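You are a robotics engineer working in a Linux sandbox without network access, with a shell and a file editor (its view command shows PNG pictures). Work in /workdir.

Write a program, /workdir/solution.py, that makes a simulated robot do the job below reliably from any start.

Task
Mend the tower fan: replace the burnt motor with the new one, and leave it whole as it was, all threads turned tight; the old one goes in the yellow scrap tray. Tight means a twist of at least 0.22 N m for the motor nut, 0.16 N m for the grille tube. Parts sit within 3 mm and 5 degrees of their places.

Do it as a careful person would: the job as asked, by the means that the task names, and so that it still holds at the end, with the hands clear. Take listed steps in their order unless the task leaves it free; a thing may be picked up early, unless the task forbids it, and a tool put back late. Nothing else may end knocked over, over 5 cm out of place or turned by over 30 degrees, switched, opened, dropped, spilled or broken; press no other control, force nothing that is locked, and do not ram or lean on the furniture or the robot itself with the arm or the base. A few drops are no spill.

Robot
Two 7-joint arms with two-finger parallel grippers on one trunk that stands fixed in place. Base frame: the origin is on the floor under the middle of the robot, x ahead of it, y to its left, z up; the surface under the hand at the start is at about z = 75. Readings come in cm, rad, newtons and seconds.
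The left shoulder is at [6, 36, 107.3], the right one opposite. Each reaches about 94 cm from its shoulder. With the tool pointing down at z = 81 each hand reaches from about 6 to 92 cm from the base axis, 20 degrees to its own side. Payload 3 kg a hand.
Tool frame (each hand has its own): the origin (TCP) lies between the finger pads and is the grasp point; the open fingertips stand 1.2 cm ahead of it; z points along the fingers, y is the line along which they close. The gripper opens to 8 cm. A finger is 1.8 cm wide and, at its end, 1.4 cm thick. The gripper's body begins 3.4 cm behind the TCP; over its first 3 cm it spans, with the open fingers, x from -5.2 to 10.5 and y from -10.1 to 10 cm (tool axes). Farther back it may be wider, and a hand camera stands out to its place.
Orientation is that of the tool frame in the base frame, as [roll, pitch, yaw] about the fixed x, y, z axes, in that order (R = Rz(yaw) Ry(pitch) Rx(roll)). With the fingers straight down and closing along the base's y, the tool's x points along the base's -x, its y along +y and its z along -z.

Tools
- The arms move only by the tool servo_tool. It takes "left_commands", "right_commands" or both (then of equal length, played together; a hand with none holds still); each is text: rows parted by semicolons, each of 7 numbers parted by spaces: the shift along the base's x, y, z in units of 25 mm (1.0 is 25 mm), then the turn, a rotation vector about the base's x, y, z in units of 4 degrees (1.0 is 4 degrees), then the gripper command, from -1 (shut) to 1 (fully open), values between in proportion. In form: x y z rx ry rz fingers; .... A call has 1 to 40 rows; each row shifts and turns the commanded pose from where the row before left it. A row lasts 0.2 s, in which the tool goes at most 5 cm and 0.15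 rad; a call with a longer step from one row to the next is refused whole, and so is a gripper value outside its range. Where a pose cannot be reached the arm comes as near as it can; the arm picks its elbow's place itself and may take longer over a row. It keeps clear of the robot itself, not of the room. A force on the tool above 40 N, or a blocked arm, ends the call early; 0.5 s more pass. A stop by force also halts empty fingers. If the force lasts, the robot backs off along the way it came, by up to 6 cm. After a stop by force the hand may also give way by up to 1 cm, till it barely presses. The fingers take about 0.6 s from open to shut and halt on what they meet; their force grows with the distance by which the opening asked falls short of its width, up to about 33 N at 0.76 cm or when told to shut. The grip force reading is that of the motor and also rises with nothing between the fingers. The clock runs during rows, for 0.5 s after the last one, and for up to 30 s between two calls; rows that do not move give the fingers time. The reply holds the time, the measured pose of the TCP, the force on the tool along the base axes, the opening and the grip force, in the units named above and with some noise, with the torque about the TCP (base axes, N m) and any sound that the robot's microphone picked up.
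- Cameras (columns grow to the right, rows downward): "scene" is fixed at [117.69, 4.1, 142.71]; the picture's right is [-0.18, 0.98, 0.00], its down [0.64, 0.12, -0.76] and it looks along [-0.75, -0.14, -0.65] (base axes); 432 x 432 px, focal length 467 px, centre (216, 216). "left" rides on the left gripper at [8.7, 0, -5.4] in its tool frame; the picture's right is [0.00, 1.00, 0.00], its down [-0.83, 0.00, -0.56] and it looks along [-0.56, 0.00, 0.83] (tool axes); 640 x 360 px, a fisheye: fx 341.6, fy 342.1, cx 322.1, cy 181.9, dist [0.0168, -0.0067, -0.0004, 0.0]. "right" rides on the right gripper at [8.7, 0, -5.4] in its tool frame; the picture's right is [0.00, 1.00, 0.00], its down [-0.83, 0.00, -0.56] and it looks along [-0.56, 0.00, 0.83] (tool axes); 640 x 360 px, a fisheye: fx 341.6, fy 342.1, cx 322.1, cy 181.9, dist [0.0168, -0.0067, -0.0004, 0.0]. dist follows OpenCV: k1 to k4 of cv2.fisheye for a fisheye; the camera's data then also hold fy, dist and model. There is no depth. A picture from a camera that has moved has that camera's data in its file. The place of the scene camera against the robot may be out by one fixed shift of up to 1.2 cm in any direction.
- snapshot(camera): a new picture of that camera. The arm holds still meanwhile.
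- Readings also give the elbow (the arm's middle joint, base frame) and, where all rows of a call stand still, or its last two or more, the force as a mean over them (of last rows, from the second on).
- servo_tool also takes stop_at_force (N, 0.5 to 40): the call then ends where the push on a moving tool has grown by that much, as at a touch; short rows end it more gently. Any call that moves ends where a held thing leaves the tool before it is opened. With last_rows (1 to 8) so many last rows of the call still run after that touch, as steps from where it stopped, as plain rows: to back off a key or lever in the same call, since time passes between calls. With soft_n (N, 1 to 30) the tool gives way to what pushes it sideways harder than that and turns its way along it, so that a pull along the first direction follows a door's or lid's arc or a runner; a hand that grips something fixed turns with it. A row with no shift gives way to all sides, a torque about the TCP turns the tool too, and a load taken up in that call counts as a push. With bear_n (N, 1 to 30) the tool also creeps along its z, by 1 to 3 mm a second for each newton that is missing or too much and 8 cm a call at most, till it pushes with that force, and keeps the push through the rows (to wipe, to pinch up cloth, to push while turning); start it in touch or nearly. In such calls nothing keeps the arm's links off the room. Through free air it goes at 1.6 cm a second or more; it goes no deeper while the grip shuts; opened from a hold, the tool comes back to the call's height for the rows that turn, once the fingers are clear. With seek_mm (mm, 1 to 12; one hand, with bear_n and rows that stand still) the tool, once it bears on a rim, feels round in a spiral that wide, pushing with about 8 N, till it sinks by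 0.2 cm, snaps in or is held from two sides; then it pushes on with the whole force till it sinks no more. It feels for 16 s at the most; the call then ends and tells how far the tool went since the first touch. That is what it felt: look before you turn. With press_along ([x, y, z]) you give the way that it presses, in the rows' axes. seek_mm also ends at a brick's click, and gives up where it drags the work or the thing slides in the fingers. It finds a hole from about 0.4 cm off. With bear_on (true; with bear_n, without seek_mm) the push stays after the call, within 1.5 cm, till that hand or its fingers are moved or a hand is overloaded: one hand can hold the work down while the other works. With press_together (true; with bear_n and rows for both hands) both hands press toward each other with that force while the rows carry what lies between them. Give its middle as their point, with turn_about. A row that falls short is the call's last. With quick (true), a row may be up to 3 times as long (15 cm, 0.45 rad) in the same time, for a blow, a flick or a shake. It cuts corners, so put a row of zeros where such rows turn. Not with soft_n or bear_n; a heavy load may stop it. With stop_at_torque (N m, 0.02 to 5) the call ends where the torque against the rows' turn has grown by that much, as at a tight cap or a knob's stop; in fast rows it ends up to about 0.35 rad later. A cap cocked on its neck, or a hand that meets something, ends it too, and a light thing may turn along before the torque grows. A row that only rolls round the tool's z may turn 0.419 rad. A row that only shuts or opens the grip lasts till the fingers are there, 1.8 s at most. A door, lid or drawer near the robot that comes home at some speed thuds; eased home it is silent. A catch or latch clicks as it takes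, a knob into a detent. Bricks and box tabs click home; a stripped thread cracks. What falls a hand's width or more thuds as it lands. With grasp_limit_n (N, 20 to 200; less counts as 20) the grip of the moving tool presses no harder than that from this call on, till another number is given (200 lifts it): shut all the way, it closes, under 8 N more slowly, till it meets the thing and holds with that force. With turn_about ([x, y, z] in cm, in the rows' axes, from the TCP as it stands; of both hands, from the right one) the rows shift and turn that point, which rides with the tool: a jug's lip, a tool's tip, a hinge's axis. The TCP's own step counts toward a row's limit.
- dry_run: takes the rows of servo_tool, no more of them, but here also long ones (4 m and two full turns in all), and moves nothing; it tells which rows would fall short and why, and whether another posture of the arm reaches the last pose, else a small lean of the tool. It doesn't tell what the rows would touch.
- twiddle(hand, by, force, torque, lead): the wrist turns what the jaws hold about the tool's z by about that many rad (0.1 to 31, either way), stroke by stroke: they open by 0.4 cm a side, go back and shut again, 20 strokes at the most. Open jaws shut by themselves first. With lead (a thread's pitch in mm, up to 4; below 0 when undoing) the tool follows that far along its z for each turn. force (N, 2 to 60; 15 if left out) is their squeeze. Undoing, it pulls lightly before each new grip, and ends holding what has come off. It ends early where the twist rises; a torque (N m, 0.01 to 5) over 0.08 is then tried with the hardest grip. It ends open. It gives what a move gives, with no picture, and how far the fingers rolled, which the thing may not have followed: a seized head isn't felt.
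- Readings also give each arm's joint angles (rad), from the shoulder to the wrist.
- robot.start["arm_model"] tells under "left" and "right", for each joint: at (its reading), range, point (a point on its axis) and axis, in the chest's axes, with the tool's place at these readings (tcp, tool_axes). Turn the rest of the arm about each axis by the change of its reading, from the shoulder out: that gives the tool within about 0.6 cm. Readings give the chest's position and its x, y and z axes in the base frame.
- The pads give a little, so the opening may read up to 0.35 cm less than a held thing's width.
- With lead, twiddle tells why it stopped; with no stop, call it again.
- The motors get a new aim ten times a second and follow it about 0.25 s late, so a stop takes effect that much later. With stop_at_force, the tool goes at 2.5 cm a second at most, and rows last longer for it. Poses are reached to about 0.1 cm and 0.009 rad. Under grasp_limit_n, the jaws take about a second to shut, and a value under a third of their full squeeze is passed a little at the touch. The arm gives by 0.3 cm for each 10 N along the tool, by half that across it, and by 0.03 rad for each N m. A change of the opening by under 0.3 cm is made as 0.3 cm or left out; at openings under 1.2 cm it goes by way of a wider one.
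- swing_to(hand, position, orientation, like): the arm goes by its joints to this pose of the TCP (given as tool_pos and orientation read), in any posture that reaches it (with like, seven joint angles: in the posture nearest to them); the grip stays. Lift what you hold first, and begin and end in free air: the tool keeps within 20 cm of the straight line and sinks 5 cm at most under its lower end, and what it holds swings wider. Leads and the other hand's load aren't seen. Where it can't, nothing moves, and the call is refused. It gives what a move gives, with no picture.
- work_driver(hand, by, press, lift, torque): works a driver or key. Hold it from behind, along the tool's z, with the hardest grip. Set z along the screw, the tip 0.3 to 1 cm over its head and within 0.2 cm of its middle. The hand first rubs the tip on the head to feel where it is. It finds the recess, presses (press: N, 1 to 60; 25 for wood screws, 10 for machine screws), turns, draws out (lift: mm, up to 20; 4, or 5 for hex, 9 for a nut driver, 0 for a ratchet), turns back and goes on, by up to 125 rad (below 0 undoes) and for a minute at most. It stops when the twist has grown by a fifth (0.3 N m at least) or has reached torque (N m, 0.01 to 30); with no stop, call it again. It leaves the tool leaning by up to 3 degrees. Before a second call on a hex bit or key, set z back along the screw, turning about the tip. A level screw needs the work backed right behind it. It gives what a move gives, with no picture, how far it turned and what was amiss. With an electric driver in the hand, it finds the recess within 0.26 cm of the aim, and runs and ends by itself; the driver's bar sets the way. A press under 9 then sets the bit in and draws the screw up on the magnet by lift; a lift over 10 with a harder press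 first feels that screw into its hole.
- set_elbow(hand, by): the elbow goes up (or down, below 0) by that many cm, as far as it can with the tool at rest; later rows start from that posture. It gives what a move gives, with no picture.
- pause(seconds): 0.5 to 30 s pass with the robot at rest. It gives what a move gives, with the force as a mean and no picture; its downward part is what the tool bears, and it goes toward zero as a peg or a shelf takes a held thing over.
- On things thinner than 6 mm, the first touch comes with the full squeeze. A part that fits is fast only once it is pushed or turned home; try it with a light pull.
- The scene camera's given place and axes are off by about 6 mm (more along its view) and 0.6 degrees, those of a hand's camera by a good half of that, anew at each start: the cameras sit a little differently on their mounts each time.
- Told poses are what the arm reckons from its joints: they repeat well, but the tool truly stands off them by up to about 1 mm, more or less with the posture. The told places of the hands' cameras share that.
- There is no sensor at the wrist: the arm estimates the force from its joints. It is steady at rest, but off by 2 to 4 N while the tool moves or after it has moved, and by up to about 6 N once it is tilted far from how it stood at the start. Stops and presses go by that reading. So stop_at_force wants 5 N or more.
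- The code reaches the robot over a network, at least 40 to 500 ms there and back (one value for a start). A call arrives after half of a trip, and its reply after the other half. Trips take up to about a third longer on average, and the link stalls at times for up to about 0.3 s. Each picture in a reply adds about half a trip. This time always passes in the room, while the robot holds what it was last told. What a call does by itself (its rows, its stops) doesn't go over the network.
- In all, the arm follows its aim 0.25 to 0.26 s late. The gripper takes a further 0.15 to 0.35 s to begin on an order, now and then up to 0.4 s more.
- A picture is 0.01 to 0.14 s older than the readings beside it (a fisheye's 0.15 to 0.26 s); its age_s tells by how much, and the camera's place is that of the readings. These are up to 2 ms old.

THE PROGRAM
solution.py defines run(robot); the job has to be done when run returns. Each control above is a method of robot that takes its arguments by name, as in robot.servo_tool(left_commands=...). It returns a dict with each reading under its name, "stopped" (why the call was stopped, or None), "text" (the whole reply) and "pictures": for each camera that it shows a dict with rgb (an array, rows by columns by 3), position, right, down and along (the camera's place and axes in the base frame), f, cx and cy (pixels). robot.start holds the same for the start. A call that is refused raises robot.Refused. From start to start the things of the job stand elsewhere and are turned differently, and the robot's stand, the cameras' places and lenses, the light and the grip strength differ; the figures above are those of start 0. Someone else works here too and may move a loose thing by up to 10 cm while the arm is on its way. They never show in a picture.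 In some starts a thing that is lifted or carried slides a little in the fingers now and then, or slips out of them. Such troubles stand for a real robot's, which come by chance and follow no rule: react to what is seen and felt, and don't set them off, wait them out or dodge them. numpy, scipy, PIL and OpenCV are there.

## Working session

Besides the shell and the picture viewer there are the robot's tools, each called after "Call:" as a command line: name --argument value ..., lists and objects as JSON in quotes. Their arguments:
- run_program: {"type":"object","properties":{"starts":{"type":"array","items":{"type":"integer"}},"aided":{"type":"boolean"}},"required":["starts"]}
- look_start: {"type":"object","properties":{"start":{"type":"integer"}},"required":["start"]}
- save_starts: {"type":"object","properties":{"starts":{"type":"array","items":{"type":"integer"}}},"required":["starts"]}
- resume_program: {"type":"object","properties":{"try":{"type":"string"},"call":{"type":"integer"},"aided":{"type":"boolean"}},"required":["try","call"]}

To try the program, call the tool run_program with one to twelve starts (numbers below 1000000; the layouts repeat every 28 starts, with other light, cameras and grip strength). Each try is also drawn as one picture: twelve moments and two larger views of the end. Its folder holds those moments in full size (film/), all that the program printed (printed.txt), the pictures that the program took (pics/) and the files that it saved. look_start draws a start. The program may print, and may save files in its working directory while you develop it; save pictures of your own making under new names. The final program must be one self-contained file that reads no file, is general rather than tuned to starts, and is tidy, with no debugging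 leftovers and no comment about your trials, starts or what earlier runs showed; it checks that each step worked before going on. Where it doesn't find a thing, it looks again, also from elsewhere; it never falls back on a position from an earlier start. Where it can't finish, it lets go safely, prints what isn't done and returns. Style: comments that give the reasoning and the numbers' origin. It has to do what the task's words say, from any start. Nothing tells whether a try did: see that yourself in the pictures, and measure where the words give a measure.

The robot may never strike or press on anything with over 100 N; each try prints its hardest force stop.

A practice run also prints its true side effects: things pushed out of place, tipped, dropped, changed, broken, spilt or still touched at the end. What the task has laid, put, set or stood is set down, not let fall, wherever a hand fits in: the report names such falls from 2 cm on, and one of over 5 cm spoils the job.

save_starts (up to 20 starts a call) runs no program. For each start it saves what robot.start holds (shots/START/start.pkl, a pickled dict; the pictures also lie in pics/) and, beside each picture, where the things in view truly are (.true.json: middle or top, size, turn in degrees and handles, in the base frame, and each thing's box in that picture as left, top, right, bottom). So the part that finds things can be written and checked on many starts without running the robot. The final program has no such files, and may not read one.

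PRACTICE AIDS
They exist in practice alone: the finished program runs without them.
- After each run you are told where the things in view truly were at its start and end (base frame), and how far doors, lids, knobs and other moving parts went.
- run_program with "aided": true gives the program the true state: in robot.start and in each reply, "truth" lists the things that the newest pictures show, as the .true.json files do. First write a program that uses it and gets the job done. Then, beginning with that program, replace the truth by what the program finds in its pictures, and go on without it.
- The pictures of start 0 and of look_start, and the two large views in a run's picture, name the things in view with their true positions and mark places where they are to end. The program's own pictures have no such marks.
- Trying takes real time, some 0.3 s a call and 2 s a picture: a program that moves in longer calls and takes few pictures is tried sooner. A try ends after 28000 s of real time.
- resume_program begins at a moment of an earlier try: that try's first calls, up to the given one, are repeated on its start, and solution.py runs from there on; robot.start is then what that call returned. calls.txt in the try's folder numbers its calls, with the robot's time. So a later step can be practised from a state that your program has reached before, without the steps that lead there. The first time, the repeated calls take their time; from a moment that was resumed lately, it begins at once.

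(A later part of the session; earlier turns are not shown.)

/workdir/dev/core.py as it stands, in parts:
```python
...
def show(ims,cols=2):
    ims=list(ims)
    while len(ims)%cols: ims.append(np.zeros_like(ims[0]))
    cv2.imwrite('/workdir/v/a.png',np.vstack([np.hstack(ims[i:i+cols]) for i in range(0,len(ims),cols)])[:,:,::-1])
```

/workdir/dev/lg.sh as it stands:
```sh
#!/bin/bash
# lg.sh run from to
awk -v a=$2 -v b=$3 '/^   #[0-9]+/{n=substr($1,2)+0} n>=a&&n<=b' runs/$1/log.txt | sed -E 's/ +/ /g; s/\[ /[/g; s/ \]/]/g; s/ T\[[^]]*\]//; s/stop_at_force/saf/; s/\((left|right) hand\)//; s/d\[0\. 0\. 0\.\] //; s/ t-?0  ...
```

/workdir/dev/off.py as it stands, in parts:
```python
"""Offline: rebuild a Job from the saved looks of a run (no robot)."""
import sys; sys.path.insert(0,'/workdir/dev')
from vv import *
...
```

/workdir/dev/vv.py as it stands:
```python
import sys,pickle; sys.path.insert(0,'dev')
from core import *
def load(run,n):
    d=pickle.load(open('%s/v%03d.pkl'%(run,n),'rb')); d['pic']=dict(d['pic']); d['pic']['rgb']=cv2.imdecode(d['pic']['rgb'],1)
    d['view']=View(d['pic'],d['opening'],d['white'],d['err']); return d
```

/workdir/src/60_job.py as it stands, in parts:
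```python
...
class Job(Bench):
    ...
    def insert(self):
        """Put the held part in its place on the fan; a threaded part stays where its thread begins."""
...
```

```bash
cd /workdir; dev/lg.sh 034_start24 38 56 170; echo ...; dev/lg.sh 034_start24 128 190 170; echo ...;  dev/lg.sh 034_start24 270 330 170
```

```text
 #38 look 
 sight base [79.25 27.3 75.] e0.92 c0.90 err[0.15 -0.2 0.] tilt0 yaw-150.0
 sight grille tube [79.25 27.35 78.23] e0.95 c0.94 err[0.15 -0.15 0.03] tilt0 yaw-30.0
 #39 95s(1) l n1 -> [79.08 27.5 95.97] y88.1 l0.2 F[0.9 -0.1 -0.1] w7.41 
 #40 99s(4) l n19 d[0.17 -0.2 0.03] t-95 -> [79.19 27.31 96.05] y-6.6 l0.3 F[1.6 -0.1 1.1] w7.41 
 #41 look 
 sight base [79.23 27.35 75.] e0.92 c0.91 err[0.13 -0.15 0.] tilt0 yaw-150.0
 sight grille tube [79.27 27.43 78.21] e0.98 c0.97 err[0.17 -0.07 0.01] tilt0 yaw-30.0
 #42 102s(1) l n3 d[0.08 0.12 -0.05] -> [79.25 27.46 95.95] y-6.6 l-0.2 F[1.2 -0.5 1.6] w7.41 
 #43 104s(2) l n9 d[0.02 -0.03 -3.94] -> [79.28 27.43 92.05] y-6.6 l-0.2 F[0.5 -1.6 1.4] w7.41 saf=8 
 #44 106s(3) l n1 -> [79.28 27.43 92.07] y-6.6 l-0.2 F[0.6 -1.6 1.5] w5.70 
 #45 108s(5) l n7 d[0. 0. 1.6] -> [79.29 27.44 93.67] y-6.6 l-0.2 F[1.1 -1.9 -0.5] w5.70 saf=15 
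 #46 look 
 held grille tube slide 0.00 best other e0.97 c0.89 nominal err[0.18 -0.09 -0.11] tilt0 yaw-30.0
 #47 111s(4) l n14 d[0. 0. 13.] -> [79.27 27.44 98.99] y-7.1 l-0.2 F[1. -0.9 1.8] w0.42 stopped in row 6 : the held thing left the tool
again: it slipped out of the fingers
 #48 112s(1) l n1 -> [79.27 27.44 98.98] y-7.1 l-0.2 F[1. -0.9 1.5] w0.00 
 #49 114s(2) l n1 -> [79.27 27.44 98.98] y-7.1 l-0.2 F[1. -0.9 1.5] w7.45 
 #50 117s(2) l n9 d[-9.94 1.16 7.02] -> [69.31 28.62 106.] y-6.6 l0.1 F[1.4 -0.7 1.3] w7.45 
 #51 look 
 sight base [79.27 27.29 75.] e0.90 c0.96 err[0.17 -0.21 0.] tilt0 yaw-150.0
 #52 118s(1) l n1 -> [69.32 28.61 106.] y-6.6 l0.1 F[1.4 -0.8 1.4] w7.45 
 #53 121s(3) l n10 d[9.95 -1.32 -10.] -> [79.32 27.3 96.05] y-7.1 l-0.0 F[0.4 0.6 1.4] w7.45 
 #54 look 
 sight base [79.21 27.37 75.] e0.97 c0.92 err[0.11 -0.13 0.] tilt0 yaw-150.0
 sight grille tube [79.23 27.43 78.2] e0.99 c0.96 err[0.13 -0.07 0.] tilt0 yaw-31.0
 #55 123s(1) l n3 d[-0.09 0.13 -0.05] -> [79.24 27.37 95.94] y-6.6 l0.2 F[1.2 -1.2 0.6] w7.45 
 #56 126s(2) l n9 d[-0.01 0.06 -3.94] -> [79.23 27.53 92.05] y-6.6 l0.2 F[0.9 -1.2 1.7] w7.45 saf=8 
...
 #128 279s(2) l n1 -> [78.04 29.62 86.58] y-6.6 l-0.2 F[0.7 -1. 0.5] w5.55 
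 #129 281s(2) l n5 -> [78.04 29.62 86.58] y-6.6 l-0.2 F[0.6 -0.9 0.5] w5.55 
INJECTED drop of motor nut (1, 5.5, 2.5, 0)
 truth [('motor nut', [63.5, 42.4, 77.3], 90)]
 #131 283s(3) l n1 -> [78.04 29.62 86.58] y-6.6 l-0.2 F[0.6 -1. 0.5] w0.00 
again: it slipped out of the fingers
 #132 284s(1) l n1 -> [78.04 29.62 86.58] y-6.6 l-0.2 F[0.6 -0.9 0.5] w0.00 
 #133 285s(1) l n1 -> [78.04 29.62 86.58] y-6.6 l-0.2 F[0.9 -0.9 0.5] w6.16 
 #134 289s(3) l n13 d[-9.92 0.88 19.42] t2 -> [68.17 30.58 106.01] y-5.3 l0.0 F[0.6 -0.1 0.5] w6.16 
 #135 look 
 sight base [79.37 27.24 75.] e0.98 c0.96 err[0.17 -0.26 0.] tilt0 yaw-148.0
 #136 292s(2) l n1 -> [68.18 30.57 106.01] y-5.3 l0.1 F[0.7 -0.2 0.4] w6.16 
 #137 296s(3) l n15 d[-4.08 11.95 -23.49] t22 -> [64.07 42.5 82.49] y17.1 l0.3 F[0.6 -2. 2.3] w6.16 
 #138 look 
 sight motor nut [63.21 43.91 77.21] e0.77 c0.99 err[0.05 -0.05 -0.09] tilt90 yaw-169.0
 #139 301s(6) l n19 d[-0.45 -0.44 0.03] t-95 -> [63.61 42.04 82.53] y-77.4 l-0.3 F[0.4 0.5 0.3] w6.16 
 #140 305s(4) l n12 d[0.01 0.02 -5.32] -> [63.6 42.06 77.2] y-77.4 l-0.3 F[0.9 -1.5 0.8] w6.16 saf=8 
 #141 307s(2) l n1 -> [63.59 42.06 77.2] y-77.4 l-0.3 F[0.8 -1.5 0.9] w4.41 
 #142 309s(3) l n7 d[0. 0. 1.6] -> [63.6 42.1 78.84] y-77.4 l-0.3 F[1.5 -0.4 0.4] w4.41 saf=15 
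 #143 look 
 held motor nut slide 0.00 best other e0.04 c0.39 nominal err[0.17 -0.13 -0.14] tilt90 yaw-169.0
 #144 313s(5) l n11 d[0. 0. 10.] -> [63.57 41.99 88.85] y-77.4 l-0.0 F[0.8 -0.4 -0.4] w4.41 
 #145 look 
 held motor nut slide 0.00 best other e0.04 c0.78 nominal err[0.12 -0.11 -0.16] tilt90 yaw-169.0
 #146 318s(6) l n17 d[-1.75 1.76 -10.04] t-49 -> [61.88 43.81 78.83] y-127.1 l0.0 F[1.2 -0.7 0.5] w4.41 
 #147 look 
 held motor nut slide 0.00 best other e0.04 c0.41 nominal err[0.08 -0.06 -0.18] tilt90 yaw142.0
 #148 320s(2) l n3 d[0. 0. -0.92] -> [61.88 43.81 77.9] y-127.2 l-0.0 F[-0.1 -1.6 2.2] w4.41 saf=8 
 #149 323s(3) l n13 d[0. 0. -1.39] -> [61.85 43.83 77.16] y-127.1 l-0.1 F[0.6 0. 0.6] w4.41 saf=5 stopped in row 10 : FORCE
 #150 325s(2) l n1 -> [61.85 43.83 77.15] y-127.1 l-0.1 F[0.6 0. 0.6] w6.19 
 #151 327s(2) l n7 d[0. 0. 5.37] -> [61.83 43.81 82.51] y-127.1 l-0.1 F[0.2 -0.2 0.9] w6.19 
 #152 328s(1) l n1 -> [61.83 43.81 82.5] y-127.1 l-0.1 F[0.3 -0.1 0.8] w6.19 
 #153 331s(2) l n11 d[-0.35 -0.46 0.02] -> [61.43 43.34 82.52] y-127.4 l49.8 F[2.3 -1.1 -0.2] w6.19 
 #154 look 
 sight motor nut None e0.16 c0.80 FAILED
 #155 340s(6) l n36 d[-8.31 0.38 23.48] t137 -> [53.23 43.83 106.01] y9.3 l0.1 F[1.3 -1.4 1.] w6.19 
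 #156 look 
 sight base [79.49 27.15 75.] e0.92 c0.92 err[0.29 -0.35 0.] tilt0 yaw-148.0
again: the motor nut was not where it was expected
 #157 345s(3) l n1 -> [53.23 43.83 106.01] y9.3 l0.1 F[1.2 -1.5 1.] w8.02 
 #158 346s(1) l n1 -> [53.23 43.83 106.01] y9.3 l0.1 F[1.2 -1.5 0.9] w6.19 
 #159 351s(4) l n19 d[9.39 0.25 -23.49] t46 -> [62.63 44.09 82.45] y56.0 l0.2 F[0.8 -0.2 0.9] w6.19 
 #160 look 
 sight motor nut [61.4 42.59 77.21] e0.89 c1.00 err[0.11 -0.06 -0.09] tilt90 yaw142.0
 #161 354s(2) l n3 d[-0.03 -0.02 0.07] t-5 -> [62.56 44. 82.55] y50.9 l-0.3 F[0.6 -0.9 0.7] w6.19 
 #162 357s(3) l n12 d[0.04 0.07 -5.34] -> [62.54 44.16 77.13] y50.9 l-0.3 F[0.5 -0.9 0.6] w6.19 saf=8 
 #163 359s(2) l n1 -> [62.55 44.15 77.13] y50.9 l-0.3 F[0.5 -1. 0.6] w4.33 
 #164 361s(3) l n7 d[0. 0. 1.6] -> [62.63 44.19 78.77] y50.9 l-0.3 F[0.2 -0.4 1.1] w4.33 saf=15 
 #165 look 
 held motor nut slide 0.00 best other e0.22 c0.57 nominal err[0.13 0.01 -0.05] tilt90 yaw141.0
 #166 366s(5) l n11 d[0. 0. 10.] -> [62.58 44.11 88.74] y50.9 l-0.3 F[0.2 -1.1 0.4] w4.33 
 #167 look 
 held motor nut slide 0.00 best other e0.21 c0.43 nominal err[0.11 -0.02 -0.11] tilt90 yaw141.0
 #168 375s(11) l n37 d[-0.72 -2.43 -10.] t-165 -> [61.74 41.68 78.72] y-113.8 l0.1 F[0.3 -1.1 0.2] w4.29 
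 #169 look 
 held motor nut slide 0.00 best other e0.22 c0.21 nominal err[0.09 -0.04 -0.06] tilt90 yaw-24.0
 #170 377s(2) l n3 d[0. 0. -0.88] -> [61.78 41.69 77.94] y-113.8 l0.1 F[0.4 -0.5 0.4] w4.29 saf=8 
 #171 379s(3) l n14 d[0. 0. -1.5] -> [61.77 41.67 77.13] y-113.8 l0.1 F[0.9 0. 0.3] w4.29 saf=5 stopped in row 8 : FORCE
 #172 381s(2) l n1 -> [61.77 41.67 77.13] y-113.8 l0.1 F[1.1 -0.1 0.5] w6.19 
 #173 383s(2) l n7 d[0. 0. 5.39] -> [61.77 41.68 82.45] y-113.8 l0.1 F[1.1 -1.2 0.6] w6.19 
 #174 384s(1) l n1 -> [61.77 41.67 82.45] y-113.8 l0.1 F[1. -1.3 0.7] w6.19 
 #175 387s(2) l n11 d[-0.23 -0.52 0.07] -> [61.56 41.15 82.58] y-114.0 l50.1 F[1. -0.8 0.9] w6.19 
 #176 look 
 sight motor nut [61.35 40.6 77.21] e0.73 c1.00 err[0.14 0.04 -0.09] tilt90 yaw-24.0
again: the motor nut has been moved
 #177 390s(1) l n1 -> [61.56 41.15 82.58] y-113.9 l50.1 F[1.2 -0.7 0.8] w8.02 
 #178 392s(2) l n9 d[0. 0. 7.] -> [61.5 41.18 89.57] y-114.0 l50.0 F[1.4 -0.8 -0.9] w8.02 
 #179 393s(1) l n1 -> [61.5 41.18 89.57] y-114.0 l50.0 F[1.5 -0.9 -0.8] w6.19 
 #180 397s(2) l n14 d[0.66 1.14 -7.05] t-1 -> [62.27 42.27 82.58] y-115.5 l0.1 F[-0.2 -0.5 0.7] w6.19 
 #181 look 
 sight motor nut [62.69 43.51 77.21] e0.52 c0.99 err[0.17 0.04 -0.09] tilt90 yaw-24.0
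 #182 406s(6) l n34 d[-0.32 -0.51 -0.06] t183 -> [61.89 41.68 82.55] y67.1 l-0.1 F[0.9 -0.6 -0.1] w6.19 
 #183 409s(3) l n12 d[0.06 0.08 -5.34] -> [61.98 41.77 77.13] y67.0 l-0.1 F[0.3 0.1 1.5] w6.19 saf=8 
 #184 411s(2) l n1 -> [61.98 41.76 77.13] y67.0 l-0.1 F[0.4 0.1 1.5] w4.29 
 #185 413s(3) l n7 d[0. 0. 1.6] -> [62. 41.79 78.77] y67.0 l-0.1 F[0.1 0.2 0.1] w4.29 saf=15 
 #186 look 
 held motor nut slide 0.00 best other e0.87 c1.00 nominal err[0.17 0.08 -0.25] tilt89 yaw-22.0
 #187 417s(4) l n13 d[-0.3 2.17 -0.04] t-59 -> [61.71 43.9 78.74] y8.0 l0.0 F[0.2 -1.6 -0.5] w4.29 
 #188 look 
 held motor nut slide 0.00 best other e0.89 c1.00 nominal err[0.21 -0.03 -0.27] tilt88 yaw-81.0
 #189 420s(2) l n3 d[0. 0. -0.91] -> [61.69 43.92 77.89] y8.0 l0.0 F[0.4 -0.3 0.4] w4.29 saf=8 
 #190 422s(3) l n14 d[0. 0. -1.46] -> [61.72 43.9 77.02] y8.0 l0.0 F[-0.3 -1.1 1.] w4.29 saf=5 stopped in row 10 : FORCE
...
 #270 582s(1) l n1 -> [65.82 7.28 82.38] y-26.2 l35.0 F[-0.3 -0.5 0.3] w3.53 
 #271 584s(1) l n5 -> [65.82 7.28 82.37] y-26.2 l35.0 F[-0.3 -0.4 0.4] w3.53 
INJECTED drop of new motor (0, 4.5, 0, 35)
 truth [('new motor', [67.5, 6.5, 76.2], 90)]
 #273 586s(1) l n1 -> [65.82 7.28 82.37] y-26.2 l35.0 F[-0.3 -0.3 0.3] w0.00 
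again: it slipped out of the fingers
 #274 587s(1) l n1 -> [65.82 7.28 82.37] y-26.2 l35.0 F[-0.2 -0.4 0.4] w0.00 
 #275 589s(1) l n1 -> [65.82 7.28 82.37] y-26.2 l35.0 F[-0.1 -0.3 0.3] w4.14 
 #276 590s(1) l n3 d[0. 0. 0.43] -> [65.82 7.27 82.79] y-26.2 l35.0 F[0.3 0.1 0.] w4.14 
 #277 595s(3) l n17 d[-10.46 5.05 23.21] t1 -> [55.39 12.38 106.04] y-25.7 l-0.2 F[0.9 -0.8 1.6] w4.14 
 #278 look 
 sight base [79.43 27.34 75.] e0.99 c0.98 err[0.23 -0.16 0.] tilt0 yaw-148.0
 #279 604s(6) l n1 -> [55.39 12.37 106.03] y-25.7 l-0.1 F[0.8 -0.8 1.4] w4.14 
 #280 608s(3) l n16 d[11.31 -5.63 -25.51] t-2 -> [66.69 6.72 80.53] y-27.3 l0.1 F[0.2 -0.7 1.2] w4.14 
 #281 look 
 sight new motor [69.59 5.6 76.21] e0.67 c0.57 err[-0.09 0.11 0.01] tilt90 yaw63.0
again: the new motor has been moved
 #282 610s(1) l n1 -> [66.68 6.71 80.54] y-27.3 l0.1 F[0.2 -0.8 1.2] w5.93 
 #283 613s(2) l n9 d[0. 0. 7.] -> [66.63 6.68 87.56] y-27.3 l0.1 F[2.3 -1.2 0.8] w5.93 
 #284 614s(1) l n1 -> [66.63 6.68 87.55] y-27.3 l0.1 F[2.3 -1.2 0.8] w4.14 
 #285 616s(1) l n6 d[1.37 -0.34 -7.03] t2 -> [68. 6.34 80.5] y-25.2 l0.1 F[0.4 0. 0.7] w4.14 
 #286 look 
 sight new motor None e0.48 c0.65 FAILED
 #287 621s(3) l n14 d[-7.43 3.58 25.5] -> [60.6 9.91 106.03] y-25.2 l0.0 F[1.2 -0.9 1.2] w4.14 
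 #288 look 
 sight base [79.38 27.33 75.] e1.00 c0.98 err[0.18 -0.17 0.] tilt0 yaw-148.0
again: the new motor was not where it was expected
 #289 631s(4) l n1 -> [60.61 9.9 106.03] y-25.2 l0.1 F[1.4 -1. 1.2] w5.93 
 #290 632s(1) l n1 -> [60.61 9.9 106.03] y-25.2 l0.1 F[1.4 -0.9 1.3] w4.14 
 #291 636s(2) l n14 d[6.13 -3.12 -25.51] t-2 -> [66.76 6.82 80.5] y-27.0 l-0.1 F[1.4 -0.5 1.5] w4.14 
 #292 look 
 sight new motor None e0.59 c0.56 FAILED
 #293 640s(3) l n15 d[-10.6 5.09 25.5] t1 -> [56.11 11.91 106.03] y-25.7 l-0.1 F[2.1 -0.6 2.] w4.14 
 #294 look 
 sight base [79.4 27.34 75.] e1.00 c0.98 err[0.2 -0.16 0.] tilt0 yaw-148.0
 #295 654s(8) l n18 d[5.46 -2.6 -0.03] t90 -> [61.6 9.28 106.01] y64.2 l0.0 F[-0.8 0.7 0.3] w4.14 
 #296 look 
 sight base [79.37 27.3 75.] e1.00 c0.98 err[0.17 -0.2 0.] tilt0 yaw-148.0
again: the new motor was not where it was expected
 #297 665s(5) l n1 -> [61.6 9.28 106.02] y64.1 l-0.0 F[-0.7 0.7 0.3] w5.93 
 #298 666s(1) l n1 -> [61.6 9.28 106.02] y64.1 l-0.0 F[-0.7 0.7 0.4] w4.14 
 #299 673s(5) l n28 d[5.43 -2.7 -25.5] t-95 -> [66.97 6.51 80.5] y-31.0 l0.0 F[2.6 0.3 1.4] w4.14 
 #300 look 
 sight new motor None e0.61 c0.44 FAILED
 #301 677s(2) l n15 d[-10.46 5.29 25.5] t5 -> [56.46 11.82 106.01] y-25.5 l-0.0 F[0.3 -0.5 1.3] w4.14 
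 #302 look 
 sight base [79.39 27.35 75.] e1.00 c0.98 err[0.19 -0.15 0.] tilt0 yaw-148.0
 #303 692s(10) l n18 d[5.46 -2.61 -0.01] t90 -> [62.02 9.23 106.04] y64.3 l0.0 F[1.8 0.4 0.7] w4.14 
 #304 look 
 sight base [79.36 27.33 75.] e0.98 c0.95 err[0.16 -0.17 0.] tilt0 yaw-148.0
again: the new motor was not where it was expected
 #305 703s(7) l n1 -> [62.02 9.24 106.04] y64.3 l0.0 F[1.8 0.4 0.8] w5.93 
 #306 704s(1) l n1 -> [62.02 9.24 106.04] y64.3 l0.0 F[1.9 0.4 0.7] w4.14 
 #307 711s(6) l n28 d[5.02 -2.64 -25.52] t-95 -> [67.04 6.57 80.53] y-30.9 l0.0 F[0.5 -0.4 1.3] w4.14 
 #308 look 
 sight new motor [65.48 7.57 76.21] e0.70 c0.81 err[0.11 -0.03 0.01] tilt90 yaw63.0
 #309 713s(2) l n3 d[0. 0.19 -0.01] t4 -> [67.05 6.8 80.55] y-27.2 l0.0 F[0.6 0.2 1.] w4.14 
 #310 716s(2) l n9 d[-0.01 -0.04 -3.9] -> [67.05 6.77 76.62] y-27.2 l0.0 F[1. 0.1 2.1] w4.14 saf=8 
 #311 717s(1) l n1 -> [67.06 6.78 76.63] y-27.2 l0.0 F[1.2 0.3 2.] w2.32 
 #312 719s(2) l n7 d[0. 0. 1.6] -> [66.98 6.8 78.18] y-27.2 l0.0 F[0.9 0.2 1.7] w2.32 saf=15 
 #313 look 
 held new motor slide 0.00 best other e0.45 c0.10 nominal err[0.19 -0.09 -0.11] tilt90 yaw63.0
 #314 726s(7) l n23 d[-4.58 -0.37 0.05] t-106 -> [62.51 6.45 78.3] y-132.9 l-0.1 F[1. -0.4 1.3] w2.32 
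 #315 look 
 held new motor slide 0.00 best other e0.41 c0.11 nominal err[0.08 -0.12 -0.12] tilt90 yaw-43.0
 #316 728s(2) l n3 d[0. 0. -0.97] -> [62.49 6.44 77.31] y-132.8 l-0.1 F[1.4 0.3 0.7] w2.32 saf=8 
 #317 731s(3) l n13 d[0. 0. -1.38] -> [62.54 6.45 76.61] y-132.8 l-0.1 F[1.5 -0.2 1.5] w2.32 saf=5 stopped in row 9 : FORCE
 #318 732s(2) l n1 -> [62.54 6.45 76.61] y-132.8 l-0.1 F[1.5 -0.3 1.2] w4.22 
 #319 734s(1) l n6 d[0. 0. 3.91] -> [62.49 6.46 80.48] y-132.8 l-0.1 F[0.7 -1.7 0.] w4.22 
 #320 736s(1) l n1 -> [62.49 6.45 80.48] y-132.8 l-0.1 F[0.6 -1.7 0.] w4.22 
 #321 739s(3) l n11 d[-0.5 -0.6 0.04] -> [62. 5.87 80.64] y-133.1 l50.2 F[2.3 -0.5 0.5] w4.22 
 #322 look 
 sight new motor [64.14 7.55 76.21] e0.75 c0.97 err[0.16 -0.06 0.01] tilt90 yaw-43.0
 #323 741s(1) l n3 d[0.33 -0.16 -0.12] t-1 -> [62.27 5.7 80.4] y-134.1 l50.1 F[2. -0.4 1.9] w4.22 
 #324 744s(2) l n9 d[0.06 0.01 -3.75] -> [62.38 5.72 76.65] y-134.6 l50.2 F[2.8 -1.7 1.2] w4.22 saf=8 
 #325 746s(2) l n1 -> [62.38 5.72 76.66] y-134.6 l50.2 F[3. -1.7 1.1] w2.36 
 #326 748s(2) l n7 d[0. 0. 1.6] -> [62.34 5.71 78.24] y-134.6 l50.2 F[1.6 -1.6 -0.3] w2.36 saf=15 
 #327 look 
 held new motor slide 0.00 best other e0.44 c0.65 nominal err[0.2 0.03 -0.08] tilt90 yaw-45.0
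 #328 754s(7) l n20 d[9.95 0.64 0.9] t5 -> [72.3 6.3 79.23] y-129.5 l-39.9 F[0.5 1.9 0.3] w2.36 
 #329 look 
 held new motor slide 0.00 best other e0.56 c0.32 nominal err[0.11 -0.07 -0.] tilt0 yaw-99.0
 #330 756s(2) l n3 d[0. 0. -0.99] -> [72.3 6.27 78.25] y-129.5 l-39.8 F[0.3 0.8 0.8] w2.36 saf=8 
```

```bash
cd /workdir; cat > dev/sh.py <<'E'
import sys; sys.path.insert(0,'/workdir/dev')
from vv import *
ims=[]
for a in sys.argv[2:]:
    r,n=a.split(':'); im=load('runs/'+r,int(n))['pic']['rgb'].copy(); cv2.putText(im,a,(5,15),0,.5,(255,255,0),1); ims.append(im)
show(ims,int(sys.argv[1]))
E
python3 dev/sh.py 3 034_start24:{278,286,300,135,138,154} 034_start11:{288,291,305} 034_start0:156 034_start21:122 034_start1:156 2>&1 | tail -3; ls runs/034_start0/v1[5-6]* runs/034_start21/v12* runs/034_start1/v15*
```

```text
    d=pickle.load(open('%s/v%03d.pkl'%(run,n),'rb')); d['pic']=dict(d['pic']); d['pic']['rgb']=cv2.imdecode(d['pic']['rgb'],1)
                  ~~~~^^^^^^^^^^^^^^^^^^^^^^^^^^^^^
FileNotFoundError: [Errno 2] No such file or directory: 'runs/034_start0/v156.pkl'
runs/034_start0/v157.pkl
runs/034_start0/v159.pkl
runs/034_start0/v161.pkl
runs/034_start0/v163.pkl
runs/034_start0/v165.pkl
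runs/034_start0/v167.pkl
runs/034_start0/v169.pkl
runs/034_start1/v156.pkl
runs/034_start21/v122.pkl
runs/034_start21/v124.pkl
runs/034_start21/v126.pkl
runs/034_start21/v128.pkl
```

```bash
cd /workdir; python3 dev/sh.py 3 034_start24:{278,286,300,135,138,154} 034_start11:{288,291,305} 034_start0:157 034_start21:122 034_start1:156
```

```text
(no output)
```

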